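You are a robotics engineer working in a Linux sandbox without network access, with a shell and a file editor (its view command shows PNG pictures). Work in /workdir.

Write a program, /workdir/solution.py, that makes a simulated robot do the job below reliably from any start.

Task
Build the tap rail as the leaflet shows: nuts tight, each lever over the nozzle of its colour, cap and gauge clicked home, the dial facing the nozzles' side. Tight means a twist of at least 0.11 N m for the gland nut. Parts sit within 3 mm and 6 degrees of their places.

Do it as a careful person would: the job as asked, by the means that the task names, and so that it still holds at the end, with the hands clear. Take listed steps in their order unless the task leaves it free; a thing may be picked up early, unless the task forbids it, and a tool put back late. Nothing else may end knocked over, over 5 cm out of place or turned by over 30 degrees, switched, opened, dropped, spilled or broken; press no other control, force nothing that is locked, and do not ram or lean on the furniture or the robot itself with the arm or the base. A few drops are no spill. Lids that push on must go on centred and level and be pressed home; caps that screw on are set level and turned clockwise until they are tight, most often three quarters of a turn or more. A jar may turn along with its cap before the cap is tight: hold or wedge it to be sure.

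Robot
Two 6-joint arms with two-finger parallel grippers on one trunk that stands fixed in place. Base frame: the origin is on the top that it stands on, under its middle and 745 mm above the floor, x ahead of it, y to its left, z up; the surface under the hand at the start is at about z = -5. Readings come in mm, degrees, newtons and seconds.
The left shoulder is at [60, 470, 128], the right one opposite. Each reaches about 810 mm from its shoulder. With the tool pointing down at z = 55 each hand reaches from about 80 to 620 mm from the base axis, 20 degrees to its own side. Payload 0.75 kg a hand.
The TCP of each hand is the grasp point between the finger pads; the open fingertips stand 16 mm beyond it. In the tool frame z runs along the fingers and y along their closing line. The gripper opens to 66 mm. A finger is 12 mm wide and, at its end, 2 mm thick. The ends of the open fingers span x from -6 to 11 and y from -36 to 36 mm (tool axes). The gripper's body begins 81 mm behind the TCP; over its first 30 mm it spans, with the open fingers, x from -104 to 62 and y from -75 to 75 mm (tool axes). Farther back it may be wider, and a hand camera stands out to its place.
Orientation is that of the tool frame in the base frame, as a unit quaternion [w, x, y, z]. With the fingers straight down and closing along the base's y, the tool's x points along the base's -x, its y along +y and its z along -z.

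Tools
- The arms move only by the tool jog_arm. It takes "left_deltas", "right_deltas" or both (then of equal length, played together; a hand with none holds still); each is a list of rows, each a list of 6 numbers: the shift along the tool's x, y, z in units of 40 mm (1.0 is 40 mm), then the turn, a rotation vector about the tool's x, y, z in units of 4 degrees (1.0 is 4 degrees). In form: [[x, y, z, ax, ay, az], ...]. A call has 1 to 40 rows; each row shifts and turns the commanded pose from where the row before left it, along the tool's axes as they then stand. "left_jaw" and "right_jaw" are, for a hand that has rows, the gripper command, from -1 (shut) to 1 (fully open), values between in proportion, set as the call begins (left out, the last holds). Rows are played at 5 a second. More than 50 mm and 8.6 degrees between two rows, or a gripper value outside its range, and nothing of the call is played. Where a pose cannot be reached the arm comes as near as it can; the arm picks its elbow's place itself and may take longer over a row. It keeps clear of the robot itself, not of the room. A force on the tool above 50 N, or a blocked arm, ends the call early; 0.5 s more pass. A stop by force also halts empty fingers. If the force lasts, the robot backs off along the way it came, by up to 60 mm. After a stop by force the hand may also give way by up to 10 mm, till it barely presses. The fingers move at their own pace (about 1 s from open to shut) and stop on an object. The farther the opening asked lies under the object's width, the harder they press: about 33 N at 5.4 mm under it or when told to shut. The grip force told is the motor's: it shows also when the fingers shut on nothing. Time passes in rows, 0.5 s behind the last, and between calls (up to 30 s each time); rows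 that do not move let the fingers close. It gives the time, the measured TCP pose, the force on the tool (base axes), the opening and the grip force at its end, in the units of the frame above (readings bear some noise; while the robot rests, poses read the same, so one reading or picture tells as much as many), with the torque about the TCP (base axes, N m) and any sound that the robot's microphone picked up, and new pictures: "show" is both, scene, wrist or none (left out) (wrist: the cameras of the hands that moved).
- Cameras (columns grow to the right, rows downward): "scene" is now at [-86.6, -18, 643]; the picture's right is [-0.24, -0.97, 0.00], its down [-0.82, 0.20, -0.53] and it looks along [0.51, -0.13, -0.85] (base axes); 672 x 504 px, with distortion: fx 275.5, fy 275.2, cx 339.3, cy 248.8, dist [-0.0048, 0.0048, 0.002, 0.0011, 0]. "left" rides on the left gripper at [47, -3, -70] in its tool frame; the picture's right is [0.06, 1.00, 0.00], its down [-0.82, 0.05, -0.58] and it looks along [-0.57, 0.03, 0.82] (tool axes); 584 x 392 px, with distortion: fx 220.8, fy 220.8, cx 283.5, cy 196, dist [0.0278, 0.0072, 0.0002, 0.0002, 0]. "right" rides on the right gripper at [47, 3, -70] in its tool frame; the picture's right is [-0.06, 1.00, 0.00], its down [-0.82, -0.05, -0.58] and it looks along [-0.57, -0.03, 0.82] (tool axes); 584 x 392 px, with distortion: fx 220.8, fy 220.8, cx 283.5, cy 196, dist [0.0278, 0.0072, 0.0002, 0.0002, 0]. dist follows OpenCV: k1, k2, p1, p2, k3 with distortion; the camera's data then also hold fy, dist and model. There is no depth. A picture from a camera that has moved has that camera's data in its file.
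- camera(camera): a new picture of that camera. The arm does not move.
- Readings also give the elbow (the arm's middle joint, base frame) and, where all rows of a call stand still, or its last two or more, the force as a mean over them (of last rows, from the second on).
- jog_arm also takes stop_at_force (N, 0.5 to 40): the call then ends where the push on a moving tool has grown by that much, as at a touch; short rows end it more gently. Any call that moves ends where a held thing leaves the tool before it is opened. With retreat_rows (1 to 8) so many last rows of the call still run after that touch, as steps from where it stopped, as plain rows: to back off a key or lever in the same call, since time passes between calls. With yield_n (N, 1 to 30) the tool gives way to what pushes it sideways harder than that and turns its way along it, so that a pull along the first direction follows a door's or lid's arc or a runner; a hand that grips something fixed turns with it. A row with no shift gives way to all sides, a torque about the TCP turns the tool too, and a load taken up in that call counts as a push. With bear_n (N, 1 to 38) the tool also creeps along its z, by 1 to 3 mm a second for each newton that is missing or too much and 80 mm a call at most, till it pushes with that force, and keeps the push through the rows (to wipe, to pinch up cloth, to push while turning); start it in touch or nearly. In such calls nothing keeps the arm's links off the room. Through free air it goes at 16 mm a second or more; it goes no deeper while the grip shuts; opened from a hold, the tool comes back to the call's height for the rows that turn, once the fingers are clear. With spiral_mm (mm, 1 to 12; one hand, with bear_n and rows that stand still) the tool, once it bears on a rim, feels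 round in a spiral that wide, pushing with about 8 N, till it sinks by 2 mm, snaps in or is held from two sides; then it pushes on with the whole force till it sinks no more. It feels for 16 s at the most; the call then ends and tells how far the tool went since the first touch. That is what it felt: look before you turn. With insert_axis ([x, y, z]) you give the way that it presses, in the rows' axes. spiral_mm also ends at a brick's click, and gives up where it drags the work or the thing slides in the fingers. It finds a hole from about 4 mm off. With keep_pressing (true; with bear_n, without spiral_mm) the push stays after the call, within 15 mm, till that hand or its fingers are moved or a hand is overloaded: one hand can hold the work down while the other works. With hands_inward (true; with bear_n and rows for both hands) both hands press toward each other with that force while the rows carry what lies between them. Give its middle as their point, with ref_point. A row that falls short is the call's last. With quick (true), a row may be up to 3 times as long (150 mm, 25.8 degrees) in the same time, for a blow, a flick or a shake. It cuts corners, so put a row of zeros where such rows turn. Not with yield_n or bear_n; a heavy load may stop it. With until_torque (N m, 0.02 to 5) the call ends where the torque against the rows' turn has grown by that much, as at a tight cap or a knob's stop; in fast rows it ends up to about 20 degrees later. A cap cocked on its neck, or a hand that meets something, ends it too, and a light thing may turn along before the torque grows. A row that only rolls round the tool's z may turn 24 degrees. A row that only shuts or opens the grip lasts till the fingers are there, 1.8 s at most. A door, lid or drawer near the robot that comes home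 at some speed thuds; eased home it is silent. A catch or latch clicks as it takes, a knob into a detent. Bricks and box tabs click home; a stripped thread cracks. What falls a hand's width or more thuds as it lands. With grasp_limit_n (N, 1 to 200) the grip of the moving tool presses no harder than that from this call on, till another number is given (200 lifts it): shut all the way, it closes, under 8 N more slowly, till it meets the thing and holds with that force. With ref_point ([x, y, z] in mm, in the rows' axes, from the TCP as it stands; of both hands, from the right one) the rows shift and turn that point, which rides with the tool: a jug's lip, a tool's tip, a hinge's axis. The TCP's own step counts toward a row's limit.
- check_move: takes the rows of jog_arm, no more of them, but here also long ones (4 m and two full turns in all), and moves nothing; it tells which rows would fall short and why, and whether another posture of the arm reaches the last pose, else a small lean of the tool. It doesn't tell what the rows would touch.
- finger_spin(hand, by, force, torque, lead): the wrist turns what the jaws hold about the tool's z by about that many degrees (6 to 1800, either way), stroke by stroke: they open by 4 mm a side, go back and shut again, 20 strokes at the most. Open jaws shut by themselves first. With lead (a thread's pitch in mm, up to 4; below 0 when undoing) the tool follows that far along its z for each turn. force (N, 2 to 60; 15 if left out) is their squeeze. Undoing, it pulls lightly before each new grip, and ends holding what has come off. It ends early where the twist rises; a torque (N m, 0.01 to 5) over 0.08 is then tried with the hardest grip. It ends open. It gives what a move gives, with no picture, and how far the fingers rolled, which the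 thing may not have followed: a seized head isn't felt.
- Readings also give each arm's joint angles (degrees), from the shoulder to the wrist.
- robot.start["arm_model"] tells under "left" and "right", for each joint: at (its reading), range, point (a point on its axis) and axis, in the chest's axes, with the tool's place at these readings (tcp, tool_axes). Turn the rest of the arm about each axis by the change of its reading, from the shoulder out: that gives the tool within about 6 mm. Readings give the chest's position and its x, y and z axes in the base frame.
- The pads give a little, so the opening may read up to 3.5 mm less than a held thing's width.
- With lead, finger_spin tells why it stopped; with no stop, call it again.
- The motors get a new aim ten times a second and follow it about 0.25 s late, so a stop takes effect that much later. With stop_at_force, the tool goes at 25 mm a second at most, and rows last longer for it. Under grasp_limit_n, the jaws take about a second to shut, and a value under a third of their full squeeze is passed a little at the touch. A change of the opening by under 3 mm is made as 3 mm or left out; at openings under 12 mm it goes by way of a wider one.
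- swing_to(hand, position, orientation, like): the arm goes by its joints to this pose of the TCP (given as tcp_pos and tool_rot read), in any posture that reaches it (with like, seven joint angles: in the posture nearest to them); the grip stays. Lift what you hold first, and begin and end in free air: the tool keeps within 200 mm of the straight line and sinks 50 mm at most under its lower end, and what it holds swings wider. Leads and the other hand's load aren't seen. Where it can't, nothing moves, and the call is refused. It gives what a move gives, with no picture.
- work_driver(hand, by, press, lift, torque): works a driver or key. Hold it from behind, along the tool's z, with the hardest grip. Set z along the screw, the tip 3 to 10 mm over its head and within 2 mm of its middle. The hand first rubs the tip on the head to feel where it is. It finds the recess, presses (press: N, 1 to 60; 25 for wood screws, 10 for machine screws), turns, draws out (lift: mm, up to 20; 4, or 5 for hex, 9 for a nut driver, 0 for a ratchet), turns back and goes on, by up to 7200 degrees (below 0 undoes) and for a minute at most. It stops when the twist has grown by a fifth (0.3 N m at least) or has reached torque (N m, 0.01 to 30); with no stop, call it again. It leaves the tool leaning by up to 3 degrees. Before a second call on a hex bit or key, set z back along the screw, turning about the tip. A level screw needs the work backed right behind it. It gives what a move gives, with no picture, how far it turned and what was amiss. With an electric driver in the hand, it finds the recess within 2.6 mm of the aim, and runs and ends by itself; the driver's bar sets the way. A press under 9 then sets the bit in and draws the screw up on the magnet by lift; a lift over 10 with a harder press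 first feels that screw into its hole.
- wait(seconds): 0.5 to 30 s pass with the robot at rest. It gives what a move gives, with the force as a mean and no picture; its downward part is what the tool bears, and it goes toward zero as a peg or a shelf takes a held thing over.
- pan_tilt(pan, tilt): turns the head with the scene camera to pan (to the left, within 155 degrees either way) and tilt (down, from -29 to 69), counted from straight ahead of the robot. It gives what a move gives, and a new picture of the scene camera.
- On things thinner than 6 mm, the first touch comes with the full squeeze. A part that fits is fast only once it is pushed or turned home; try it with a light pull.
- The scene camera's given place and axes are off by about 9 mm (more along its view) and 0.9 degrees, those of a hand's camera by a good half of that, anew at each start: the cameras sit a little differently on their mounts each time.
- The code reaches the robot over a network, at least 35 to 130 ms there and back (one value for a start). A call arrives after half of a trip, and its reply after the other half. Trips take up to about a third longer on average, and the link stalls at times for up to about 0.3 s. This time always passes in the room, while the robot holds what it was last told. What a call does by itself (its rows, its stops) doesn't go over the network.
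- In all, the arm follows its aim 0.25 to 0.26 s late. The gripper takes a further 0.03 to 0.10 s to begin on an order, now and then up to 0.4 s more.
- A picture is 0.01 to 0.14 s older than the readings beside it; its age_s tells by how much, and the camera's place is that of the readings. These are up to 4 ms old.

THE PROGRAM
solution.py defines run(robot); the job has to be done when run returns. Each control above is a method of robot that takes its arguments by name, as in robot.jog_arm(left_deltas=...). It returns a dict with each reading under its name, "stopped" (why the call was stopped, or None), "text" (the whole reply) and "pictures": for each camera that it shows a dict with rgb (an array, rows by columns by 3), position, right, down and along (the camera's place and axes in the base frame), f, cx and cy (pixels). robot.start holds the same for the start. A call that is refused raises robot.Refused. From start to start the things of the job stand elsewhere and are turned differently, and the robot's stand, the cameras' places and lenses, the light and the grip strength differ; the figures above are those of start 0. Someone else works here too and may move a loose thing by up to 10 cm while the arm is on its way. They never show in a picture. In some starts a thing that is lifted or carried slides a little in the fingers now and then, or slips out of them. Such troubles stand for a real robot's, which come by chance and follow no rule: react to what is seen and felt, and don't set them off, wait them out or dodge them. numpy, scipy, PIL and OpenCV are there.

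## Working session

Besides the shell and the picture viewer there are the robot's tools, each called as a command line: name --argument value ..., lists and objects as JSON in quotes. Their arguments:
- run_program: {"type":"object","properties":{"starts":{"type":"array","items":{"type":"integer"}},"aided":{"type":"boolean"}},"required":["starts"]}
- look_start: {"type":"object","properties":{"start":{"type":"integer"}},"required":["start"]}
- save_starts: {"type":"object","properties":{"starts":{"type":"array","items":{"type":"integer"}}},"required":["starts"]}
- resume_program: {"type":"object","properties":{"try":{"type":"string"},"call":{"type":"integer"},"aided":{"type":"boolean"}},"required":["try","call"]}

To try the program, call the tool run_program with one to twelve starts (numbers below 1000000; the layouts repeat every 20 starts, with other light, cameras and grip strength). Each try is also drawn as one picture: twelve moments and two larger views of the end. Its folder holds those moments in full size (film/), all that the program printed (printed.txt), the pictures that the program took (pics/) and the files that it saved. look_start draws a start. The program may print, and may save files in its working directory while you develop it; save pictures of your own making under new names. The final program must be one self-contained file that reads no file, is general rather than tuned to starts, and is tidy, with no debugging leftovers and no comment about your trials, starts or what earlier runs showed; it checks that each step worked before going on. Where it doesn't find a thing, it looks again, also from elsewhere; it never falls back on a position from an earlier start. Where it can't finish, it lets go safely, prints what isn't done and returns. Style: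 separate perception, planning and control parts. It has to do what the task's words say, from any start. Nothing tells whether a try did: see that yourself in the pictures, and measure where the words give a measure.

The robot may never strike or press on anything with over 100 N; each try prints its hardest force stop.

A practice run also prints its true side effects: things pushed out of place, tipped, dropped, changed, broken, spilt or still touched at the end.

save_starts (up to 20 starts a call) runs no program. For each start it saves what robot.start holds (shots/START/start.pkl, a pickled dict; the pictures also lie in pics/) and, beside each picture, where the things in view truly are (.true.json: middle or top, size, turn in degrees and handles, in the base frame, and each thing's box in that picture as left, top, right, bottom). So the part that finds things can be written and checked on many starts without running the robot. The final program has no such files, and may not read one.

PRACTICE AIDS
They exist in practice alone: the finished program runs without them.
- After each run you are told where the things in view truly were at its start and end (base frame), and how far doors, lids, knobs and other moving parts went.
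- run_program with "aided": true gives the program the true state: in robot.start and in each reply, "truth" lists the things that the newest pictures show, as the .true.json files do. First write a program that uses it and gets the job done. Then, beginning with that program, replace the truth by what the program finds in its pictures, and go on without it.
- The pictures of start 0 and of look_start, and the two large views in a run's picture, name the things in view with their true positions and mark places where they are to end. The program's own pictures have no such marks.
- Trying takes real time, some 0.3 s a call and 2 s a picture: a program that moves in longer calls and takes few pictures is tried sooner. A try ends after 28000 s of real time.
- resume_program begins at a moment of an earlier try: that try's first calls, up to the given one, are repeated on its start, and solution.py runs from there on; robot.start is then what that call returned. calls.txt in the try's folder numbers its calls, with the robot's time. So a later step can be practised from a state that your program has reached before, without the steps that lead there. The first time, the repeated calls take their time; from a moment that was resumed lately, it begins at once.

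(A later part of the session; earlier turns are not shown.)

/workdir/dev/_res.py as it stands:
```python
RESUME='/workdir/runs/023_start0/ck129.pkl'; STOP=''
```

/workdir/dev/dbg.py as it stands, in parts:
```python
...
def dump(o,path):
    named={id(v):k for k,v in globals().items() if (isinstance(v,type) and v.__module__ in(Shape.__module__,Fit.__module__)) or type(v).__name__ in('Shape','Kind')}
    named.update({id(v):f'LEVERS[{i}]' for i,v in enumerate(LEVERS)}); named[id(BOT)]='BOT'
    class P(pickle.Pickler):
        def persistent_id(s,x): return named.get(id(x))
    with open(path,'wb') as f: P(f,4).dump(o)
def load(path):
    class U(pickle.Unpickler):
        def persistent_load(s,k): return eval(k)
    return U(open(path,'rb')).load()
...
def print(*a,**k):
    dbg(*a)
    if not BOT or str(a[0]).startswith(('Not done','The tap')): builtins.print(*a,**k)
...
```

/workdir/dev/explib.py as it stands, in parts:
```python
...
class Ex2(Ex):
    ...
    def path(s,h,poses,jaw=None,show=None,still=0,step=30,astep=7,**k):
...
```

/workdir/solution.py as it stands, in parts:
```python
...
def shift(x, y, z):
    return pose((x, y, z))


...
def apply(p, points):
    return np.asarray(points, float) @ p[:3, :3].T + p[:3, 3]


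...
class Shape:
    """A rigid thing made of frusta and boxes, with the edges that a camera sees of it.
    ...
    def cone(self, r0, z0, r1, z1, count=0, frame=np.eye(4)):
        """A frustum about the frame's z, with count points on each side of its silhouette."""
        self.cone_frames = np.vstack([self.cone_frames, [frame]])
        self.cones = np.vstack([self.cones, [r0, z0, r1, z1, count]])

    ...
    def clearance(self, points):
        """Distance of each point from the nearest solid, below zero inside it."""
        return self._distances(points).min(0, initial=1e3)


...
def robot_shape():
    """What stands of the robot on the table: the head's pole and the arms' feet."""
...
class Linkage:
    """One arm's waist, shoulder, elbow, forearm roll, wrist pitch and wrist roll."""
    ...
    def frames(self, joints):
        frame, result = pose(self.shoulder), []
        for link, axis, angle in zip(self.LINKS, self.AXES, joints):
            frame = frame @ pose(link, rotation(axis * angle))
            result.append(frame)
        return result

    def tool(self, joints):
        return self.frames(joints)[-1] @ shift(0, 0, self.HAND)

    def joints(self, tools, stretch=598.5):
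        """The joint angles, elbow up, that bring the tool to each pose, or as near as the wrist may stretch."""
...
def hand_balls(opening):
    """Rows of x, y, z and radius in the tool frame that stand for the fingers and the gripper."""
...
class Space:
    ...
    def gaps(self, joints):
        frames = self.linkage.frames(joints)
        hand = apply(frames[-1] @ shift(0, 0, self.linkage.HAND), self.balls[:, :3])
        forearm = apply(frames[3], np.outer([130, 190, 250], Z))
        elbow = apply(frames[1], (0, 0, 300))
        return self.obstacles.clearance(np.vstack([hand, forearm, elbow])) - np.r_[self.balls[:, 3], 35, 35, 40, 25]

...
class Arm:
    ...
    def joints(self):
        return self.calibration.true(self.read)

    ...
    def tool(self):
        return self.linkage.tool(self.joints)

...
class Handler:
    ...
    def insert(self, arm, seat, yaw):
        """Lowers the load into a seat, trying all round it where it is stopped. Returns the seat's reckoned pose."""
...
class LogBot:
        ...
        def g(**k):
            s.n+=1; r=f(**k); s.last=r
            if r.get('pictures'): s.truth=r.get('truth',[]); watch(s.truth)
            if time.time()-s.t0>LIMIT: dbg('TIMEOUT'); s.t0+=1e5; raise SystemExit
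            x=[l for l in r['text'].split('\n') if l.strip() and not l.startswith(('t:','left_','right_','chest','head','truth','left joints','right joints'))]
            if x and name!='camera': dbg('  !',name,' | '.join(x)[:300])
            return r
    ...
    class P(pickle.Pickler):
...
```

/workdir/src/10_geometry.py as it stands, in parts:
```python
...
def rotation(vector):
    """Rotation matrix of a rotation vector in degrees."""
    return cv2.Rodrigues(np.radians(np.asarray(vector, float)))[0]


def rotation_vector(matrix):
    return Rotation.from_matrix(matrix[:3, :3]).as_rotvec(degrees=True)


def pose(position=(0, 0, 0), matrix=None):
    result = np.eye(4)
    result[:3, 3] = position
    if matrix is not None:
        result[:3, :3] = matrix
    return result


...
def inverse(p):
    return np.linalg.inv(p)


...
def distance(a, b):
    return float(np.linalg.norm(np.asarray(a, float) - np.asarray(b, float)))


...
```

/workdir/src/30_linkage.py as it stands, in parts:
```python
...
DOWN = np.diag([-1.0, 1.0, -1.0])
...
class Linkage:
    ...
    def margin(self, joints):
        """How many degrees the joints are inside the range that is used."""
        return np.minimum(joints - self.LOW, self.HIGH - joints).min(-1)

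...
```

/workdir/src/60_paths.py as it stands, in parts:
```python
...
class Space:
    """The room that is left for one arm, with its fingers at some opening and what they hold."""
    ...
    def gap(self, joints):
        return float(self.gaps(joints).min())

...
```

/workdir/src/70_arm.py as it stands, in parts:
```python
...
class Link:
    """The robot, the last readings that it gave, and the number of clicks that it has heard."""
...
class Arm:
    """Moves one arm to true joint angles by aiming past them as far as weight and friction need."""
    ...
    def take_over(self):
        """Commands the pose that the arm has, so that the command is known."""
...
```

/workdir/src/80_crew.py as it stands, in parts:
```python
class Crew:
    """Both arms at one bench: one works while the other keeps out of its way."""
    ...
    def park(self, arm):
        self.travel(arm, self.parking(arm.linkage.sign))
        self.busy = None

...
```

```bash
cd /workdir/runs/025_start1 && sed -n '453,460p' calls.txt | cut -c1-400; python3 - <<'E'
import numpy as np
np.set_printoptions(suppress=True,linewidth=220,precision=2)
J=np.load('jlog.npy')
for lo,hi in((339,347),(393,398),(415,422),(451,458)):
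  for r in J[(J[:,0]>=lo)&(J[:,0]<=hi)]:
    print(int(r[0]),int(r[2]),'read',r[9:15],'aim-read',r[3:9]-r[9:15],'j-g',r[21:27],'F',r[33:36])
  print()
E
ls pics | tail -3; ls film
```

```text
453 935.5 s jog_arm
454 936.3 s jog_arm
455 937.5 s jog_arm
456 938.3 s jog_arm
457 939.7 s jog_arm
458 941.9 s jog_arm
459 943.7 s jog_arm
460 945.8 s jog_arm
339 2 read [72.04 27.53 76.91 -0.33 78.71 -2.52] aim-read [ 0.1   0.79 -0.23  0.41 -0.25  0.71] j-g [ 0.01 -1.1   0.12 -0.01  0.05  0.35] F [0.8 2.  2.6]
340 2 read [72.   27.71 77.   -0.27 78.53 -2.74] aim-read [ 0.15  0.78 -0.01  0.35 -0.49  0.43] j-g [-0.04 -1.09 -0.09  0.05  0.35  0.13] F [0.3 0.7 1.9]
341 2 read [72.03 27.65 77.24 -0.31 78.11 -2.7 ] aim-read [ 0.12  1.02  0.05  0.44 -0.47  0.18] j-g [-0.01 -1.32 -0.16  0.01  0.4   0.17] F [ 1.5  0.8 12.2]
342 1 read [72.   27.15 77.36 -0.33 78.07 -3.29] aim-read [ 0.02 -0.72 -0.64  0.02  0.04  0.59] j-g [-0.02 -0.5   0.12 -0.02 -0.04 -0.59] F [ 0.3  4.7 -2.1]
343 3 read [71.88 27.02 77.06 -0.21 78.59 -0.99] aim-read [-0.03 -0.57 -0.36  0.24 -0.48  1.21] j-g [-0.04 -0.63 -0.18 -0.11  0.49 -1.04] F [-0.8 -1.  -2.8]
344 1 read [71.79 27.04 77.04 -0.01 78.47 -0.64] aim-read [ 0.02 -0.58 -0.33  0.08 -0.36  1.28] j-g [-0.11 -0.61 -0.2   0.05  0.37 -1.11] F [ 1.8  4.3 -0.6]
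345 1 read [71.78 26.82 77.   -0.02 78.72 -0.97] aim-read [ 0.01 -0.99 -0.49  0.01 -0.25  0.33] j-g [-0.01 -0.22 -0.03 -0.01  0.25 -0.33] F [ 0.5  0.6 -4. ]
346 3 read [71.8  26.51 77.15 -0.23 78.6  -1.31] aim-read [-0.01 -0.68 -0.64  0.22 -0.13  0.68] j-g [ 0.01 -0.53  0.12 -0.22  0.13 -0.68] F [ 1.5  2.2 -3. ]
347 8 read [71.74 24.56 64.92 -0.29 91.71 -1.43] aim-read [ 0.01 -0.47 -0.52  0.27 -0.24  0.82] j-g [-0.03 -1.38 -0.42 -0.27  0.44 -0.8 ] F [-1.  -2.  -3.4]

393 2 read [63.92 25.67 79.82 -0.32 74.42 -7.44] aim-read [ 0.21  0.86 -0.23 -0.31 -0.03  1.28] j-g [-0.13 -1.15  0.12  0.33  0.38 -0.29] F [0.8 2.4 2.8]
394 2 read [63.9  25.87 79.75 -0.32 74.29 -7.47] aim-read [ 0.24  0.83  0.15 -0.34 -0.55  1.37] j-g [-0.15 -1.13 -0.25  0.33  0.73 -0.32] F [-0.6  1.   4.1]
395 1 read [63.94 25.33 79.76 -0.28 74.41 -8.17] aim-read [-0.04 -0.65 -0.53 -0.04 -0.12  0.7 ] j-g [ 0.04 -0.54  0.01  0.04  0.12 -0.7 ] F [3.6 7.4 0.1]
396 1 read [63.81 24.77 79.8  -0.12 74.45 -9.07] aim-read [ 0.12 -0.63 -0.56 -0.16 -0.05  0.9 ] j-g [-0.12 -0.56  0.04  0.16  0.05 -0.9 ] F [ 3.4  7.7 -1.4]
397 3 read [63.83 24.64 79.84 -0.07 74.39 -9.07] aim-read [ 0.11 -0.5  -0.6  -0.21  0.01  0.9 ] j-g [-0.11 -0.69  0.08  0.21 -0.01 -0.9 ] F [ 3.5  6.4 -1.7]
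398 8 read [63.87 21.72 69.88 -0.23 86.45 -9.03] aim-read [ 0.09 -0.62 -1.17 -0.04  0.42  0.84] j-g [-0.08 -1.45  0.23  0.04 -0.21 -0.85] F [ 0.2  0.3 -3.7]

415 2 read [64.06 24.84 80.88 -0.39 72.66 -6.04] aim-read [-0.05  0.7   0.16  0.12 -0.44  0.97] j-g [-0.06  0.04 -0.26  0.14  0.24 -0.4 ] F [-0.1  1.   2.4]
416 5 read [63.96 25.04 80.78 -0.22 72.86 -6.19] aim-read [ 0.05  0.5   0.26 -0.05 -0.64  1.13] j-g [-0.16  0.24 -0.36  0.32  0.44 -0.55] F [-2.1 -2.9  0.2]
418 1 read [63.93 24.79 80.94 -0.16 72.78 -6.81] aim-read [ 0.03 -0.94 -0.69 -0.06  0.07  0.62] j-g [-0.03 -0.25  0.17  0.06 -0.08 -0.62] F [-0.5  1.1 -4. ]
419 2 read [63.87 24.59 80.83  0.08 72.99 -8.59] aim-read [ 0.11 -0.73 -0.58 -0.29 -0.13  0.71] j-g [-0.1  -0.45  0.05  0.29  0.13 -0.88] F [ 0.4  1.8 -3. ]
420 1 read [63.88 24.11 80.79  0.08 73.26 -9.22] aim-read [-0.01 -0.69 -0.48 -0.01 -0.27  0.63] j-g [ 0.01 -0.49 -0.04  0.01  0.27 -0.63] F [ 1.2  4.7 -2.4]
421 3 read [63.89 23.84 80.81  0.18 72.94 -9.23] aim-read [-0.02 -0.42 -0.5  -0.1   0.04  0.65] j-g [ 0.02 -0.76 -0.02  0.1  -0.04 -0.65] F [4.1 7.5 0.4]
422 8 read [63.91 20.27 71.68  0.11 85.02 -9.26] aim-read [-0.1  -0.23 -1.38 -0.06  0.26  0.72] j-g [ 0.08 -1.81  0.44  0.05 -0.06 -0.7 ] F [ 0.8  0.3 -4.3]

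451 2 read [64.04 26.12 78.29 -0.64 76.35 -3.38] aim-read [ 0.13  1.05 -0.39  0.12 -0.56  0.53] j-g [-0.02 -1.35  0.29  0.1   0.26 -0.26] F [-1.3 -2.8 -0.1]
452 2 read [64.   26.25 78.52 -0.51 75.53 -3.44] aim-read [ 0.16  1.1  -0.3  -0.08 -0.43  0.94] j-g [-0.05 -1.4   0.2   0.22 -0.08 -0.32] F [ 0.4 -0.7  2.1]
453 2 read [64.03 26.26 78.78 -0.67 75.22 -2.95] aim-read [ 0.13  1.26 -0.26 -0.05 -0.46  0.78] j-g [-0.02 -1.56  0.16  0.06  0.09  0.16] F [0.8 0.9 5.1]
454 1 read [63.99 25.32 78.75 -0.62 75.35 -3.58] aim-read [ 0.04 -0.27 -0.49 -0.05 -0.14  0.63] j-g [-0.04 -0.93 -0.03  0.05  0.14 -0.63] F [ 3.4  8.2 -0.5]
455 3 read [63.97 25.18 78.92 -0.7  75.35 -8.36] aim-read [ 0.21 -0.37 -0.45 -0.21 -0.29  0.65] j-g [-0.15 -1.04  0.09  0.1   0.2  -0.82] F [ 2.9  6.7 -1.1]
456 1 read [63.75 24.42 78.95 -0.54 75.61 -9.28] aim-read [ 0.22 -0.43 -0.55 -0.16 -0.26  0.93] j-g [-0.22 -0.75  0.03  0.16  0.26 -0.93] F [ 1.9  4.3 -2.3]
457 3 read [63.74 24.42 78.91 -0.54 75.65 -9.3 ] aim-read [ 0.23 -0.43 -0.51 -0.16 -0.3   0.94] j-g [-0.23 -0.75 -0.01  0.16  0.3  -0.94] F [ 2.1  5.7 -1. ]
458 8 read [63.77 21.54 68.79 -0.64 87.93 -9.29] aim-read [ 0.33 -0.35 -1.25 -0.04 -0.01  0.85] j-g [-0.27 -1.71  0.31  0.05  0.22 -0.9 ] F [ 1.5  0.5 -3.7]

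977_right.png
978_scene.json
978_scene.png
00_0s.png
01_49s.png
02_110s.png
03_162s.png
04_275s.png
05_435s.png
06_679s.png
07_882s.png
08_1085s.png
09_1271s.png
10_1567s.png
11_1812s.png
```

```bash
cd /workdir/dev && cat > j1.py <<'E'
import numpy as np,sys,glob,re
sys.path.insert(0,'/workdir')
import solution as S
np.set_printoptions(suppress=True,linewidth=220,precision=2)
for d in sorted(glob.glob('/workdir/runs/%03d_start*'%int(sys.argv[1]))):
  J=np.load(d+'/jlog.npy')
  stops=[int(l.split()[0]) for l in open(d+'/log.txt') if '  ! ' in l and ('stopped' in l or 'out of reach' in l)]
  for sign in(1,-1):
    A=J[J[:,1]==sign]; lk=S.Linkage('right' if sign==1 else 'left')
    st=[n for n in stops if n in A[:,0]]
    print(d[-10:],sign,'stops',st[:8])
    edges=[0]+st+[1e9]
    for lo,hi in zip(edges,edges[1:]):
      m=(A[:,0]>lo)&(A[:,0]<hi)
      if m.sum()<25: continue
      out=[]
      mv=np.r_[np.zeros((1,6)),np.diff(A[:,9:15],axis=0)]
      for j in range(6):
        s=''
        for w in(1,-1):
          k=m&(A[:,15+j]*w>.99)&(mv[:,j]*w>.15)&(np.abs(A[:,35])<6)
          e=(A[k,21+j]-A[k,27+j])
          s+=f'{np.median(e):5.2f}±{1.48*np.median(np.abs(e-np.median(e))):.2f} ' if k.sum()>2 else '    -      '
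        out.append(s)
      print(f'  {lo:4d}','|'.join(out))
E
python3 j1.py 25
```

```text
025_start1 1 stops [178, 242, 308]
     0  0.03±0.27  0.08±0.20 | 0.06±0.23 -0.07±0.20 |-0.08±0.32  0.10±0.38 |-0.05±0.15 -0.12±0.19 |-0.06±0.36 -0.03±0.40 |-0.31±0.20 -0.03±0.21 
   178     -          -      |-0.33±0.18     -      |-0.96±0.42     -      | 0.47±0.14  0.22±0.05 | 0.33±0.47  0.59±0.19 |-1.43±0.47 -1.55±0.19 
   242     -          -      |-0.54±0.18     -      |-1.02±0.33     -      |    -          -      |    -       0.51±0.24 |-1.75±0.34 -1.77±0.42 
   308 -0.36±0.28 -0.46±0.31 |-1.55±0.53 -1.65±0.42 |-0.09±0.55 -0.27±0.70 | 0.18±0.50  0.08±0.46 | 0.95±0.46  0.76±0.50 |-0.88±0.36 -1.17±0.57 
025_start1 -1 stops []
     0  0.05±0.13  0.01±0.18 | 0.15±0.30  0.12±0.27 |-0.22±0.39 -0.37±0.65 |-0.07±0.19 -0.00±0.18 | 0.29±0.68  0.08±0.32 |-0.04±0.43 -0.05±0.24 
25_start22 1 stops []
     0 -0.07±0.12  0.01±0.13 | 0.36±0.47 -0.02±0.54 | 0.10±0.55 -0.07±0.63 | 0.19±0.20  0.18±0.27 |-0.35±0.59 -0.32±0.33 |-0.41±0.26 -0.36±0.44 
25_start22 -1 stops [237, 296, 361]
     0  0.02±0.22 -0.06±0.21 | 0.00±0.19 -0.14±0.32 |-0.38±0.22 -0.29±0.28 | 0.03±0.45  0.00±0.32 | 0.00±0.14  0.16±0.24 |-0.25±0.31  0.01±0.43 
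   237  0.36±0.32 -0.08±0.04 |-0.43±0.21 -1.27±0.34 |-0.76±0.19 -0.19±0.64 | 0.78±0.43  0.27±0.63 |-0.66±0.18 -0.50±0.23 |-1.93±0.63 -1.57±0.44 
   296     -      -0.18±0.04 |-0.59±0.18 -1.02±0.20 |-0.75±0.31 -0.59±0.45 |-0.50±1.53  0.22±0.17 |-0.52±0.07 -0.67±0.35 |-1.69±0.50 -1.52±0.44 
   361  0.90±0.85  0.17±0.16 |-1.27±0.31 -1.51±0.47 | 0.70±0.41  0.97±0.50 |-0.69±1.33 -0.39±0.21 |-0.86±0.22 -1.07±0.39 |-0.77±0.84 -0.23±0.74 
025_start3 1 stops []
     0 -0.10±0.12  0.04±0.12 | 0.24±0.22 -0.06±0.23 |-0.06±0.20 -0.17±0.38 | 0.01±0.18  0.02±0.24 |-0.25±0.34 -0.13±0.30 | 0.04±0.28 -0.02±0.21 
025_start3 -1 stops [174, 243, 313]
     0 -0.04±0.15 -0.02±0.12 | 0.05±0.14 -0.10±0.23 | 0.14±0.19  0.13±0.26 | 0.09±0.22  0.06±0.35 |-0.12±0.23 -0.15±0.24 |-0.05±0.32 -0.14±0.32 
   174  0.17±0.24  0.22±0.17 |-0.78±0.19 -1.29±0.12 |-0.08±0.32  0.14±0.57 | 0.16±0.56  0.01±0.13 |-0.67±0.07 -0.57±0.32 |-0.74±0.55 -0.66±0.64 
   243 -0.02±0.19  0.15±0.09 |-0.72±0.31 -0.86±0.10 |-0.33±0.47 -0.67±0.90 |-0.79±0.35 -0.03±0.07 | 0.20±0.35  0.14±0.25 |-0.56±0.38 -0.43±0.33 
   313 -0.07±0.19 -0.03±0.12 |-0.69±0.38 -0.85±0.34 |-0.81±0.36 -1.19±0.55 | 0.04±0.24  0.06±0.26 | 0.80±0.35  0.57±0.30 |-0.70±0.28 -0.67±0.20 
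025_start4 1 stops []
     0  0.12±0.21  0.07±0.11 | 0.69±0.38  0.16±0.41 |-0.52±0.45 -0.36±0.64 |-0.25±0.27 -0.05±0.32 |-0.05±0.20 -0.02±0.22 |-0.07±0.42 -0.12±0.33 
025_start4 -1 stops [220, 283]
     0  0.05±0.19  0.02±0.17 | 0.12±0.15 -0.07±0.15 |-0.04±0.23 -0.14±0.29 | 0.02±0.09  0.07±0.24 | 0.01±0.25  0.03±0.28 |-0.05±0.23 -0.03±0.22 
   220 -0.01±0.34     -      |-0.99±0.10 -1.13±0.01 |-0.10±0.20 -0.21±0.08 |-0.07±0.14 -0.15±0.27 | 0.22±0.16  0.02±0.16 |-0.99±0.33 -0.96±0.27 
   283  0.24±0.41 -0.04±0.26 |-0.41±0.50 -0.60±0.56 |-0.16±0.96  0.20±0.55 | 0.20±0.74  0.25±0.37 |-0.68±0.62 -0.61±0.49 |-1.30±0.77 -0.94±0.68 
```

```bash
cd /workdir/runs && grep -h "torque grew" 025_start1/log.txt | cut -c1-300; python3 - <<'E'
import numpy as np
np.set_printoptions(suppress=True,linewidth=220,precision=2)
for d,ns in(('025_start1',(178,242,308)),('025_start22',(237,296,361)),('025_start3',(174,243,313))):
  J=np.load(d+'/jlog.npy')
  for n in ns:
    for r in J[(J[:,0]>=n-1)&(J[:,0]<=n+1)]:
      print(int(r[0]),int(r[2]),'read',r[9:15],'aim-read',r[3:9]-r[9:15],'F',r[33:36])
    print()
E
```

```text
178   ! jog_arm stopped in row 9 (right hand): the torque grew by the amount asked; the commanded pose is now the measured one
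242   ! jog_arm stopped in row 8 (right hand): the torque grew by the amount asked; the commanded pose is now the measured one
308   ! jog_arm stopped in row 9 (right hand): the torque grew by the amount asked; the commanded pose is now the measured one
177 3 read [  72.25   27.34   84.75   -0.52   66.5  -149.86] aim-read [ 0.05 -0.61 -0.23  0.22 -0.32  0.84] F [ 0.6 -4.3  0.2]
178 16 read [ 72.37  27.29  84.96  -0.66  66.51 -20.13] aim-read [0. 0. 0. 0. 0. 0.] F [-1.   0.4  3.4]
179 1 read [ 72.37  27.27  84.99  -0.66  66.51 -20.13] aim-read [ 0.   -1.17 -0.54 -0.   -0.    2.17] F [ -1.   -1.9 -12.6]

241 3 read [  63.88   28.05   83.23   -0.01   68.4  -150.19] aim-read [ 0.2  -0.24  0.86 -0.18 -1.2   2.15] F [-0.2 -2.6  0.5]
242 16 read [ 64.1   28.07  83.25  -0.23  68.26 -38.73] aim-read [0. 0. 0. 0. 0. 0.] F [-1.5  0.2  2.4]
243 1 read [ 64.1   28.06  83.24  -0.23  68.27 -38.81] aim-read [ 0.   -1.2  -0.51 -0.   -0.02  2.24] F [-0.7  0.8 -6.6]

307 3 read [  55.83   29.92   79.9     0.01   70.02 -149.72] aim-read [ 0.18 -0.04  1.   -0.45 -1.3   2.57] F [-3.2 -5.   0. ]
308 16 read [ 56.07  29.91  80.01  -0.4   69.59 -25.28] aim-read [0. 0. 0. 0. 0. 0.] F [-2.7 -1.5 -0.7]
309 1 read [ 56.06  29.89  80.03  -0.4   69.59 -25.04] aim-read [ 0.01 -1.22 -0.54  0.   -0.01  1.93] F [ 1.1  1.7 -9.3]

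236 3 read [ -55.15   27.23   86.16   -1.21   67.57 -146.62] aim-read [-0.09 -0.56  0.34  0.41 -0.82  0.68] F [-0.3 -1.2  0.1]
237 16 read [-55.24  27.2   86.28  -1.4   68.28 -23.24] aim-read [0. 0. 0. 0. 0. 0.] F [-2.5  3.5  5.3]
238 1 read [-55.25  27.22  86.26  -1.39  68.29 -23.13] aim-read [ 0.01 -1.2  -0.48 -0.   -0.01  2.07] F [-0.2 -1.  -1.2]

295 3 read [ -63.46   25.61   88.88   -0.89   66.71 -147.99] aim-read [ 0.09  0.08  0.67 -0.51  0.04  2.58] F [ 0.4 -1.2  0. ]
296 16 read [-63.35  25.56  89.21  -0.98  67.36   0.65] aim-read [0. 0. 0. 0. 0. 0.] F [-2.5  3.5  7.4]
297 1 read [-63.33  25.63  89.07  -1.04  67.53   0.85] aim-read [-0.02 -1.23 -0.37  0.06 -0.17  1.97] F [-1.9  2.3 -3. ]

360 3 read [ -71.78   25.32   89.39   -0.86   66.47 -147.46] aim-read [-0.05  0.18  0.73 -0.13  0.04  1.86] F [-0.9  2.7  0.7]
361 16 read [-71.89  25.32  89.5   -1.02  67.17 -33.78] aim-read [0. 0. 0. 0. 0. 0.] F [-1.8  2.2  1.8]
362 1 read [-71.94  25.39  89.39  -0.94  67.31 -33.75] aim-read [ 0.05 -1.22 -0.39 -0.08 -0.14  2.14] F [-0.5 -1.  -1.7]

173 3 read [ -53.84   17.68   99.97   -5.05   62.83 -143.54] aim-read [-0.01 -0.69 -0.31  0.2  -0.06  1.18] F [-0.7  1.9  0.7]
174 16 read [-54.04  17.73  99.99  -5.08  63.33 -20.  ] aim-read [0. 0. 0. 0. 0. 0.] F [-1.5  0.3  5.6]
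175 1 read [-53.99  17.71 100.    -5.18  63.3  -19.18] aim-read [-0.05 -1.01 -0.54  0.1   0.03  1.35] F [ 0.4 -1.4 -2.9]

242 3 read [ -51.52   29.97   79.83   -5.64   71.15 -142.9 ] aim-read [-0.13  0.09  0.23 -0.16  0.02  1.43] F [-0.5 -0.8 -1.1]
243 16 read [-51.53  29.87  80.07  -5.83  71.13 -21.44] aim-read [0. 0. 0. 0. 0. 0.] F [ 1.6 -0.6  5.9]
244 1 read [-51.53  29.9   79.99  -5.81  71.22 -20.5 ] aim-read [-0.01 -1.28 -0.44 -0.01 -0.09  1.23] F [-1.1  2.3 -4.1]

312 3 read [ -50.12   45.09   52.52   -5.42   83.11 -141.7 ] aim-read [-0.16  0.    0.16 -0.13 -0.75  0.95] F [-0.9  1.8 -0.1]
313 16 read [-50.3   45.18  52.41  -5.47  82.71 -31.74] aim-read [0. 0. 0. 0. 0. 0.] F [ 6.2 -7.1  4.5]
314 1 read [-50.29  45.34  52.09  -5.45  83.08 -30.7 ] aim-read [-0.01 -1.63 -0.2  -0.02 -0.37  1.13] F [ 1.9 -4.4 -7.5]
```

```bash
cd /workdir/dev && cat > j2.py <<'E'
import numpy as np,sys,glob,re
sys.path.insert(0,'/workdir')
from solution import *
import builtins; print=builtins.print
np.set_printoptions(suppress=True,linewidth=220,precision=1)
for d,ns in(('025_start4',(151,153,155,160,162,164,464,468)),('025_start22',(131,138))):
  J=np.load('/workdir/runs/'+d+'/jlog.npy'); lk=Linkage('left')
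  for n in ns:
    r=J[J[:,0]==n][0]; q=r[9:15]; T=lk.tool(q); F=lk.frames(q)
    b=hand_balls(30); P=apply(T,b[:,:3]); g=robot_shape().clearance(P)-b[:,3]
    up=Shape(); up.cone(1,0,1,300,0,F[1]); gu=up.clearance(P)-b[:,3]
    print(n,q,'tcp',T[:3,3],'wrist',F[4][:3,3],'gap',g.min().round(),b[g.argmin()],'upper',gu.min().round(),b[gu.argmin()])
E
python3 j2.py; grep -n "MOVE taper" /workdir/runs/025_start22/log.txt | cut -c1-200; grep -n "MOVE taper" /workdir/runs/025_start4/log.txt | sed -n 3,5p | cut -c1-200
```

```text
31:52 MOVE taper plug [292.7 365.2 17.6] left hold (0 0 36) tilts 0 0 open 28 to [324.3 85.6 20.0] seat cost 0.14 cpu 74
43:67 MOVE taper plug [211.8 297.0 18.3] left hold (0 0 36) tilts 0 0 open 28 to [324.3 85.6 20.0] seat cost 0.15 cpu 81
68:91 MOVE taper plug [408.7 306.8 18.1] left hold (0 0 36) tilts 0 0 open 28 to [262.5 61.8 20.0] seat cost 0.22 cpu 83
108:128 MOVE taper plug [265.1 357.2 10.3] left hold (0 0 36) tilts 41 45 open 28 to [200.6 38.0 20.0] seat cost 9.77 cpu 86
118:134 MOVE taper plug [266.4 362.9 10.4] left hold (0 0 36) tilts 36 50 open 20 to [200.6 38.0 20.0] seat cost 11.70 cpu 87
129:141 MOVE taper plug [266.0 360.5 9.5] left hold (0 0 36) tilts 36 50 open 20 to [200.6 38.0 20.0] seat cost 12.45 cpu 88
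127:149 MOVE taper plug [152.4 304.7 -2.0] left hold (0 0 36) tilts 46 40 open 28 to [341.3 116.0 19.6] seat cost 10.42 cpu 93
136:151 MOVE taper plug [155.3 305.1 -1.9] left hold (0 0 36) tilts 46 40 open 28 to [341.3 116.0 19.6] seat cost 10.37 cpu 93
145:153 MOVE taper plug [155.7 304.5 -2.3] left hold (0 0 36) tilts 36 50 open 28 to [341.3 116.0 19.6] seat cost 11.26 cpu 94Traceback (most recent call last):
  File "/workdir/dev/j2.py", line 9, in <module>
    r=J[J[:,0]==n][0]; q=r[9:15]; T=lk.tool(q); F=lk.frames(q)
      ~~~~~~~~~~~~^^^
IndexError: index 0 is out of bounds for axis 0 with size 0
```

```bash
cd /workdir/dev && sed -i 's/r=J\[J\[:,0\]==n\]\[0\]; q=r\[9:15\]; T=lk.tool(q); F=lk.frames(q)/r=J[J[:,0]<n][-1]; q=r[9:15]; T=lk.tool(q); F=lk.frames(q)/' j2.py && python3 j2.py; sed -n 108,135p /workdir/runs/025_start22/log.txt | cut -c1-160;  sed -n 127,135p /workdir/runs/025_start4/log.txt | cut -c1-160
```

```text
151 [-128.9   -5.5  147.7   35.8   73.    31.6] tcp [ 66.2 300.   54.2] wrist [-75.  302.9 195.4] gap 24.0 [ 12. -66. -93.  14.] upper 99.0 [ 12. -66. -93.  14.]
153 [-128.3   -6.   148.4   36.3   72.6   31.4] tcp [ 70.3 301.   53.9] wrist [-71.  304.2 194.9] gap 21.0 [ 12. -66. -93.  14.] upper 96.0 [ 12. -66. -93.  14.]
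155 [-119.5  -16.8  150.1   33.8   68.5   43.9] tcp [ 82.9 300.6  64.1] wrist [-33.  305.6 226.6] gap 13.0 [ 12. -66. -93.  14.] upper 90.0 [ 12. -66. -93.  14.]
160 [-128.8   -6.7  148.8   36.2   72.6   31.4] tcp [ 69.8 302.4  54.6] wrist [-70.9 307.  196.3] gap 19.0 [ 12. -66. -93.  14.] upper 94.0 [ 12. -66. -93.  14.]
162 [-128.4   -6.   147.7   36.2   72.9   31.3] tcp [ 67.5 298.2  55.7] wrist [-73.2 302.  197.4] gap 25.0 [ 12. -66. -93.  14.] upper 100.0 [ 12. -66. -93.  14.]
164 [-123.7  -11.6  149.2   35.4   70.4   37.1] tcp [ 76.8 298.7  59.7] wrist [-51.5 303.  212.7] gap 18.0 [ 12. -66. -93.  14.] upper 94.0 [ 12. -66. -93.  14.]
464 [-128.    -4.1  146.9   37.4   72.1   29.1] tcp [ 67.2 291.4  52.5] wrist [-75.  296.9 192.6] gap 31.0 [ 12. -66. -93.  14.] upper 106.0 [ 12. -66. -93.  14.]
468 [-119.2  -16.7  150.    33.5   68.4   43.8] tcp [ 83.  300.6  63.7] wrist [-32.3 304.6 226.7] gap 14.0 [ 12. -66. -93.  14.] upper 90.0 [ 12. -66. -93.  14.]
131 [ -76.3  -17.6  160.7   57.5   51.8 -131.3] tcp [224.9 352.8  42.7] wrist [ 94.6 327.7 192. ] gap 16.0 [ 12.  66. -93.  14.] upper 93.0 [ 12.  66. -93.  14.]
138 [ -67.4  -18.4  160.2   54.3   45.1 -120.5] tcp [231.2 357.3  33.8] wrist [116.7 333.6 195.7] gap 23.0 [ 12.  66. -93.  14.] upper 101.0 [ 12.  66. -93.  14.]
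128 MOVE taper plug [265.1 357.2 10.3] left hold (0 0 36) tilts 41 45 open 28 to [200.6 38.0 20.0] seat cost 9.77 cpu 86
129 CHANGED taper plug [321.0 86.0 49.0] 22.00 0 -> [259.0 62.0 49.0] 18.00 0
129 CHANGED taper plug [259.0 62.0 49.0] 18.00 0 -> [321.0 86.0 49.0] 22.00 0
129 locate taper plug q 0.89 154 [0.6 0.5 -0.0 -0.0 0.1 0.6] yaw8 tilt86 T[-4.2 0.6 2.0] yaw-47 tilt86
130 CHANGED taper plug [321.0 86.0 49.0] 22.00 0 -> [259.0 62.0 49.0] 18.00 0
130 CHANGED taper plug [259.0 62.0 49.0] 18.00 0 -> [321.0 86.0 49.0] 22.00 0
130 locate taper plug q 0.87 175 [0.7 5.4 0.1 -0.0 0.0 0.0] yaw8 tilt86 T[-4.9 -4.8 1.9] yaw-47 tilt86
131   ! jog_arm left hand out of reach, approached as far as the arm can: row 1 (row 1: the arm would meet the robot's body; short by 4.0 mm and 1.0 degrees)
131 plug of the blue tap: the left arm was stopped: out of reach
131 SETBACK _play < _play2 < follow < slide < reach < grasp < pick < bring < advance < do
134 MOVE taper plug [266.4 362.9 10.4] left hold (0 0 36) tilts 36 50 open 20 to [200.6 38.0 20.0] seat cost 11.70 cpu 87
135 CHANGED taper plug [321.0 86.0 49.0] 22.00 0 -> [259.0 62.0 49.0] 18.00 0
135 CHANGED taper plug [259.0 62.0 49.0] 18.00 0 -> [321.0 86.0 49.0] 22.00 0
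135 locate taper plug q 0.88 160 [-0.9 -5.5 -0.1 -0.0 0.2 -0.4] yaw7 tilt86 T[-3.9 0.5 1.9] yaw-47 tilt86
136 CHANGED taper plug [321.0 86.0 49.0] 22.00 0 -> [259.0 62.0 49.0] 18.00 0
136 CHANGED taper plug [259.0 62.0 49.0] 18.00 0 -> [321.0 86.0 49.0] 22.00 0
136 CHANGED blanking cap [240.0 387.0 13.0] 75.00 0 -> [317.0 408.0 13.0] 66.00 0
136 locate taper plug q 0.91 190 [0.4 3.1 -0.9 0.1 -0.0 0.2] yaw6 tilt86 T[-4.4 -2.5 2.8] yaw-47 tilt86
138   ! jog_arm left hand out of reach, approached as far as the arm can: row 2 (row 2: the arm would meet the robot's body; short by 4.0 mm and 0.0 degrees)
138 plug of the blue tap: the left arm was stopped: out of reach
138 SETBACK _play < _play2 < follow < slide < reach < grasp < pick < bring < advance < do
141 MOVE taper plug [266.0 360.5 9.5] left hold (0 0 36) tilts 36 50 open 20 to [200.6 38.0 20.0] seat cost 12.45 cpu 88
142 CHANGED taper plug [321.0 86.0 49.0] 22.00 0 -> [259.0 62.0 49.0] 18.00 0
142 CHANGED taper plug [259.0 62.0 49.0] 18.00 0 -> [321.0 86.0 49.0] 22.00 0
142 locate taper plug q 0.85 149 [-0.0 -3.1 0.6 -0.0 0.0 0.0] yaw6 tilt86 T[-4.3 0.6 2.2] yaw-47 tilt86
143 CHANGED taper plug [321.0 86.0 49.0] 22.00 0 -> [259.0 62.0 49.0] 18.00 0
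143 CHANGED taper plug [259.0 62.0 49.0] 18.00 0 -> [321.0 86.0 49.0] 22.00 0
143 locate taper plug q 0.90 179 [-0.5 -0.1 0.5 0.1 0.1 -0.4] yaw4 tilt86 T[-3.8 0.5 1.7] yaw-47 tilt86
149 MOVE taper plug [152.4 304.7 -2.0] left hold (0 0 36) tilts 46 40 open 28 to [341.3 116.0 19.6] seat cost 10.42 cpu 93
150 CHANGED taper plug [230.0 44.0 48.0] -150.00 0 -> [286.0 79.0 48.0] -147.00 0
150 CHANGED taper plug [286.0 79.0 48.0] -147.00 0 -> [230.0 44.0 48.0] -150.00 0
150 locate taper plug q 0.87 173 [3.0 0.4 0.0 -0.0 0.1 -0.1] yaw87 tilt86 T[-0.6 -0.1 3.2] yaw-93 tilt87
151 CHANGED taper plug [230.0 44.0 48.0] -150.00 0 -> [286.0 79.0 48.0] -147.00 0
151 CHANGED taper plug [286.0 79.0 48.0] -147.00 0 -> [230.0 44.0 48.0] -150.00 0
151   ! jog_arm left hand out of reach, approached as far as the arm can: row 2 (row 2: the arm would meet the robot's body; short by 10.0 mm and 0.0 degrees)
151 plug of the blue tap: the left arm was stopped: out of reach
151 SETBACK _play < _play2 < follow < slide < reach < grasp < pick < bring < advance < do
```

```bash
cd /workdir/dev && cat > j2.py <<'E'
import numpy as np,sys,glob,re
sys.path.insert(0,'/workdir')
from solution import *
import builtins; print=builtins.print
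np.set_printoptions(suppress=True,linewidth=220,precision=1)
for d,ns in(('025_start4',(151,153,155,160,162,164,464,468)),('025_start22',(131,138,144))):
  J=np.load('/workdir/runs/'+d+'/jlog.npy'); lk=Linkage('left')
  for n in ns:
    r=J[J[:,0]<n][-1]; T0=lk.tool(r[3:9]); out=[]
    for s in ((0,13,21,26) if '22' in d else (0,5,16,30,44,70)):
      T=T0@shift(0,0,s); q=lk.joints(T); F=lk.frames(q)
      b=hand_balls(30); P=apply(T,b[:,:3]); g=robot_shape().clearance(P)-b[:,3]
      out.append(round(g.min()))
    print(n,out,q,P[g.argmin()]-lk.shoulder*[1,1,0])
E
python3 j2.py
```

```text
151 [24, 22, 20, 17, 15, 14] [-117.     3.3  155.    49.8   57.2   24.1] [   1.2 -104.4   79.2]
153 [25, 24, 21, 19, 17, 17] [-116.4    1.9  154.7   49.6   57.1   24.8] [   1.3 -106.6   82. ]
155 [14, 13, 13, 13, 13, 13] [-107.5   -6.4  156.7   46.1   50.2   37.8] [   1.1 -103.2   77.2]
160 [22, 20, 18, 15, 14, 13] [-116.5    2.9  155.4   50.3   56.8   24. ] [   3.5 -103.4   79.2]
162 [26, 25, 22, 20, 18, 18] [-116.4    2.3  154.4   49.4   57.3   25.1] [   0.7 -107.5   82. ]
164 [18, 17, 15, 14, 14, 14] [-111.8   -2.3  156.1   48.2   53.4   30.7] [  -6.5 -103.7   70.8]
464 [22, 21, 19, 17, 15, 15] [-115.8    1.8  155.3   50.2   56.5   25. ] [   4.3 -105.1   81.2]
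468 [14, 14, 13, 13, 13, 13] [-107.2   -6.4  156.7   45.8   50.1   38. ] [   1.2 -103.3   77.4]
131 [14, 20, 24, 26] [ -69.4  -10.7  162.    67.6   44.9 -137.9] [  54.9 -137.3  167.3]
138 [25, 30, 30, 27] [ -60.9  -10.8  161.    65.4   37.2 -128.5] [ 101.7 -127.    47. ]
144 [19, 25, 28, 30] [ -64.1  -14.4  160.7   60.1   40.9 -124.9] [  68.3 -134.4  180.2]
```

```bash
cd /workdir/dev && cat build.sh res.sh ed.py && cat > x8.py <<'E'


import pickle,time
def run(robot):
    link=Link(robot); arm=Arm(link,'left'); arm.take_over(); lk=arm.linkage
    crew=Crew(robot); crew.link=link; crew.arms['left']=arm; crew.park(arm)
    cur=lk.tool(arm.aim); rng=np.random.default_rng(1); out=[]; t0=time.time()
    sp=Space(lk,robot_shape(),30)
    def row(a,b):
        s=inverse(a)@b; return np.r_[s[:3,3]/40,rotation_vector(s)/4].tolist()
    while len(out)<500 and time.time()-t0<400:
        p=np.array([rng.uniform(20,330),rng.uniform(-50,480),rng.uniform(10,30)])
        if distance(p[:2],(60,470))>270 and p[0]>200: continue
        a=rng.uniform(0,2*np.pi); T=pose(p,rotation(np.array([np.cos(a),np.sin(a),0])*rng.uniform(0,55))@rotation(Z*rng.uniform(0,360))@DOWN)
        H=shift(0,0,150)@T
        if min(lk.margin(lk.joints(T)),lk.margin(lk.joints(H)))<0 or sp.gap(lk.joints(T))<-5 or sp.gap(lk.joints(H))<0: continue
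        q0,q1=arm.aim,lk.joints(H); P=[cur]+[lk.tool(q0+(q1-q0)*s) for s in(.25,.5,.75,1)]+[shift(0,0,z)@T for z in range(140,-1,-10)]
        r=robot.check_move(left_deltas=[row(a,b) for a,b in zip(P,P[1:])])
        txt=' | '.join(l for l in r['text'].split('\n') if l.strip() and not l.startswith(('t:','left_','right_','chest','head','truth')))
        out.append((T,txt))
        if len(out)<8: print(txt[:400])
    pickle.dump(out,open('cm.pkl','wb')); print(len(out),time.time()-t0)
E
cd /workdir && sh dev/build.sh x8.py
```

```text
#!/bin/sh
# build.sh [extra dev files]
cd /workdir; cat src/*.py > solution.py
for f in "$@"; do cat dev/$f >> solution.py; done
python -c "import ast;ast.parse(open('/workdir/solution.py').read())" && wc -l solution.py
#!/bin/sh
# res.sh rundir call [stop]
cd /workdir; echo "RESUME='/workdir/runs/$1/ck$2.pkl'; STOP='$3'" > dev/_res.py; sh dev/build.sh dbg.py _res.py
import glob
def rep(old,new,count=1):
    hits=[f for f in sorted(glob.glob('/workdir/src/*.py'))+['/workdir/dev/dbg.py'] if old in open(f).read()]
    assert len(hits)==1,(hits,old)
    s=open(hits[0]).read(); assert count==0 or s.count(old)==count,(s.count(old),old)
    open(hits[0],'w').write(s.replace(old,new))
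def redef(head,new):
    """replace a whole def/class that starts with head (with its indentation)"""
    hits=[f for f in sorted(glob.glob('/workdir/src/*.py')) if '\n'+head in open(f).read()]
    assert len(hits)==1,(hits,head)
    L=open(hits[0]).read().split('\n'); ii=[i for i,l in enumerate(L) if l.startswith(head)]; assert len(ii)==1,(ii,head)
    i=ii[0]; ind=len(head)-len(head.lstrip()); j=i+1; last=i
    while j<len(L) and (not L[j].strip() or len(L[j])-len(L[j].lstrip())>ind):
        if L[j].strip(): last=j
        j+=1
    if new.strip(): L[i:last+1]=new.strip('\n').split('\n')
    else: L[i:j]=[] if j<len(L) else ['']
    open(hits[0],'w').write('\n'.join(L).rstrip('\n')+'\n')
2484 solution.py
```

run_program --starts '[0]' --aided true

```text
start 0: the program ran to its end; ended at 25 s after 502 calls; force stops 0; side effects: none; picture: runs/026_start0/film.png
truly, at the start (base frame, mm): tap rail middle [255.0, -63.0, 22.0], turned 158.0 degrees; taper plug middle [369.0, 226.0, 32.0], turned 14.0 degrees; red tap lever middle [239.0, -352.0, 12.0], turned 134.0 degrees; taper plug middle [187.0, 124.0, 32.0], turned -41.0 degrees; yellow tap lever middle [336.0, -438.0, 11.0], turned 45.0 degrees; taper plug middle [358.0, 332.0, 22.0], turned -125.0 degrees; blue tap lever middle [303.0, -324.0, 12.0], turned -6.0 degrees; gland nut middle [357.0, 129.0, 12.0], turned 130.0 degrees; gland nut middle [246.0, 317.0, 12.0], turned -12.0 degrees; gland nut middle [265.0, 168.0, 12.0], turned -83.0 degrees; blanking cap middle [198.0, 294.0, 15.0], turned 74.0 degrees; pressure gauge middle [282.0, -255.0, 16.0], turned 65.0 degrees; tap rail parts board middle [260.0, 221.0, 8.0], turned -89.0 degrees; tap rail leaflet middle [528.0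, -64.0, 127.0], turned -87.0 degrees; tap rail parts board middle [274.0, -347.0, 7.0], turned -75.0 degrees
truly, at the end (base frame, mm): tap rail middle [255.0, -63.0, 22.0], turned 158.0 degrees; taper plug middle [369.0, 226.0, 32.0], turned 14.0 degrees; red tap lever middle [239.0, -352.0, 12.0], turned 134.0 degrees; taper plug middle [187.0, 124.0, 32.0], turned -41.0 degrees; yellow tap lever middle [336.0, -438.0, 11.0], turned 45.0 degrees; taper plug middle [358.0, 332.0, 22.0], turned -125.0 degrees; blue tap lever middle [303.0, -324.0, 12.0], turned -6.0 degrees; gland nut middle [357.0, 129.0, 12.0], turned 130.0 degrees; gland nut middle [246.0, 317.0, 12.0], turned -12.0 degrees; gland nut middle [265.0, 168.0, 12.0], turned -83.0 degrees; blanking cap middle [198.0, 294.0, 15.0], turned 74.0 degrees; pressure gauge middle [282.0, -255.0, 16.0], turned 65.0 degrees; tap rail leaflet middle [528.0, -64.0, 127.0], turned -87.0 degrees; tap rail parts board middle [274.0, -347.0, 7.0], turned -75.0 degrees; tap rail parts board middle [260.0, 221.0, 8.0], turned -89.0 degrees
every row is in reach
every row is in reach
every row is in reach
every row is in reach
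every row is in reach
every row is in reach
every row is in reach
500 42.78863883018494
```

```bash
cd /workdir/dev && cat > j3.py <<'E'
import numpy as np,sys,glob,re,pickle
sys.path.insert(0,'/workdir')
from solution import *
import builtins; print=builtins.print
np.set_printoptions(suppress=True,linewidth=220,precision=0)
O=pickle.load(open('/workdir/runs/026_start0/cm.pkl','rb')); lk=Linkage('left')
bad=[(T,t) for T,t in O if 'every' not in t]; print(len(bad))
for T,t in bad[:3]: print(t[:500])
sp=Space(lk,robot_shape(),66)
for T,t in bad[:45]:
    rows=[int(x) for x in re.findall(r'row (\d+): the arm would meet',t)]
    if not rows: print(t[:100]); continue
    k=min(rows); z=150-10*max(k-4,0); P=shift(0,0,z)@T; q=lk.joints(P); g=sp.gaps(q)
    print(k,q,P[:3,3],lk.frames(q)[4][:3,3],round(g.min()),sp.balls[g.argmin()] if g.argmin()<len(sp.balls) else g.argmin()-len(sp.balls))
print(sorted(round(sp.gap(lk.joints(T))) for T,t in O if 'every' in t)[:80])
E
python3 j3.py
```

```text
55
left hand would fall short: row 14, 15, 16, 17, 18, 19 (row 14: joint 6 at its end (1 is at the shoulder); short by 11.0 mm and 1.0 degrees; another posture of the arm reaches the last pose)
left hand would fall short: row 15, 16, 17, 18, 19 (row 15: the arm would meet the robot's body; short by 7.0 mm and 0.0 degrees; no clear posture reaches the last pose from here; it does with the tool turned by [-22.0, 15.0, -13.0] degrees about the base axes)
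left hand would fall short: row 18, 19 (row 18: the arm would meet the robot's body; short by 12.0 mm and 0.0 degrees; no clear posture reaches the last pose from here; it does with the tool turned by [1.0, 15.0, 1.0] degrees about the base axes)
left hand would fall short: row 14, 15, 16, 17, 18, 19 (row 14: joint 6 at its end (1 is at the shou
15 [-34. -20. 157.  60.  32. 124.] [308. 413.  53.] [192. 382. 212.] 2 [-106.   18. -124.   21.]
18 [-68. -22. 156.   1.  48. -21.] [118. 331.  21.] [120. 323. 220.] 0 [ 9. 34. 18.  0.]
14 [-21. -35. 156.  12.  51.  44.] [226. 441.  61.] [185. 421. 255.] 5 [ 12. -66. -93.  14.]
17 [-90. -26. 155.  -2.  58. -19.] [ 53. 340.  37.] [ 60. 315. 235.] 1 [ 50.   0. -80.  19.]
17 [-83. -25. 160.  39.  43.   5.] [165. 311.  35.] [ 76. 331. 213.] 21 [ 12. -66. -93.  14.]
18 [-18. -28. 160.  28.  33.  44.] [265. 457.  39.] [190. 428. 221.] 20 [ 12. -66. -93.  14.]
17 [-25. -32. 165. -52.  34.  79.] [192. 312.  46.] [161. 423. 209.] 9 [   0.    0. -195.   46.]
17 [  7. -20. 150. -15.  60. -41.] [216. 443.  46.] [242. 491. 238.] 18 [ 9. 36. 18.  0.]
14 [-141.  -22.  152.   36.   70.  -10.] [ 32. 304.  73.] [-74. 361. 233.] 25 [ 50.   0. -80.  19.]
14 [  7.  -2. 141. -17.  87. -72.] [177. 426.  70.] [306. 500. 203.] 12 [-3. 36. 18.  0.]
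13 [-120.  -17.  145.   22.   76.   35.] [ 56. 318.  76.] [-43. 293. 247.] 21 [ 27. -56. -44.   2.]
16 [-39. -24. 154. -34.  63. 140.] [102. 308.  60.] [185. 367. 232.] 0 [-12. -66. -93.  14.]
17 [-71.  -2. 145.  31.  72.  70.] [196. 375.  41.] [136. 254. 188.] 33 [-12. -66. -93.  14.]
13 [ 52.  -9. 147. -29.  88. 149.] [189. 476.  89.] [192. 636. 208.] 2 [-25. -56. -44.   2.]
left hand would fall short: row 12, 13, 14, 15, 16, 17, 18, 19 (row 12: joint 6 at its end (1 is at 
13 [-41. -12. 140.  -3.  87. 131.] [144. 381.  86.] [236. 315. 251.] 12 [ -3. -36.  18.   0.]
14 [ -6. -36. 151.  -0.  64. 122.] [204. 455.  78.] [204. 455. 277.] -3 [-12. -66. -93.  14.]
15 [ -10.   -3.  152.  -66.   63. -113.] [212. 279.  59.] [254. 436. 174.] 1 [-106.   18. -124.   21.]
14 [-122.  -34.  162.   45.   51.   11.] [ 75. 286.  62.] [ -2. 370. 226.] 0 [ 12. -66. -93.  14.]
15 [-101.  -15.  152.   32.   69.  -99.] [133. 334.  53.] [ 23. 288. 213.] 8 [ 12.  66. -93.  14.]
15 [-96. -27. 153.  18.  58.  46.] [ 98. 316.  53.] [ 45. 311. 246.] 3 [ 12. -66. -93.  14.]
14 [-46.   8. 133.  10.  92.  64.] [176. 401.  67.] [261. 263. 183.] 21 [ -3. -36.  18.   0.]
13 [-21. -26. 145.  -5.  71. -58.] [195. 402.  84.] [232. 406. 280.] 19 [ 27.  56. -44.   2.]
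12 [-33. -20. 142. -15.  85.  17.] [134. 360. 100.] [234. 356. 273.] 24 [ 50.   0. -80.  19.]
19 [ -6. -21. 156. -10.  35.  93.] [249. 429.  19.] [219. 452. 215.] 22 [ 12. -66. -93.  14.]
13 [ -89.    7.  132.   -1.   94. -106.] [ 57. 337.  72.] [ 63. 176. 190.] 22 [-3. 36. 18.  0.]
13 [-49. -14. 141.   2.  85. -11.] [145. 386.  85.] [209. 300. 253.] 27 [ 50.   0. -80.  19.]
19 [ -9.  -9. 147.   4.  60.  32.] [209. 457.  21.] [269. 436. 211.] 7 [  3. -36.  18.   0.]
13 [-15. -32. 148.  -5.  66. -56.] [204. 415.  82.] [216. 428. 281.] 9 [ 12.  66. -93.  14.]
13 [-31. -21. 142.  -3.  75. -87.] [182. 383.  85.] [235. 364. 276.] 30 [  1.  56. -44.   2.]
17 [-105.  -27.  158.   10.   39. -104.] [ 34. 289.  32.] [ 23. 330. 227.] 10 [-12.  66. -93.  14.]
14 [ 22. -25. 153. -36.  70. -15.] [216. 415.  78.] [209. 531. 240.] 4 [ 12.  66. -93.  14.]
13 [-50. -33. 147.   1.  72.  54.] [152. 366.  89.] [162. 347. 288.] 5 [ 28. -58. -56.   2.]
19 [ -36.    7.  136.    7.   78. -134.] [198. 403.  29.] [287. 308. 181.] 16 [-3. 36. 18.  0.]
14 [ -14.  -21.  145.   -6.   78. -123.] [171. 421.  76.] [251. 424. 259.] 8 [-25.  56. -44.   2.]
19 [ -9. -11. 161. -54.  55.  50.] [161. 320.  26.] [208. 447. 173.] -1 [  2.  47. -13.   2.]
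11 [-90.  -9. 138.  14.  92.  -1.] [108. 350. 101.] [ 61. 224. 248.] 22 [  9. -36.  18.   0.]
14 [ 22. -19. 156. -43.  68. -19.] [218. 398.  65.] [212. 532. 213.] 0 [ 12.  66. -93.  14.]
13 [-99. -16. 141.  -4.  84. 121.] [ 26. 347.  87.] [ 24. 251. 262.] 13 [ -3. -36.  18.   0.]
19 [-70. -19. 156. -13.  41. -70.] [ 91. 301.  12.] [116. 318. 210.] 10 [ 12.  66. -93.  14.]
15 [-56. -17. 145.  18.  74.  88.] [188. 388.  70.] [176. 299. 248.] 22 [-12. -66. -93.  14.]
13 [-55. -19. 142.  -0.  76.  60.] [142. 350.  79.] [180. 298. 268.] 23 [ 27. -56. -44.   2.]
15 [-52.  -3. 149.  57.  64. 102.] [287. 423.  55.] [189. 304. 182.] 5 [-106.  -18. -124.   21.]
19 [ -8. -23. 161.  18.  23.  49.] [268. 466.  17.] [198. 451. 204.] 25 [ 12. -66. -93.  14.]
[-3, -3, -1, 0, 1, 1, 1, 2, 2, 2, 2, 3, 3, 4, 5, 5, 5, 5, 6, 6, 6, 6, 7, 8, 8, 8, 8, 9, 10, 11, 11, 11, 11, 12, 12, 12, 13, 13, 13, 13, 14, 15, 15, 15, 15, 15, 15, 15, 15, 16, 16, 16, 17, 17, 17, 17, 17, 17, 17, 19, 19, 20, 20, 20, 20, 21, 21, 22, 22, 22, 22, 23, 23, 23, 23, 23, 24, 24, 24, 25]
```

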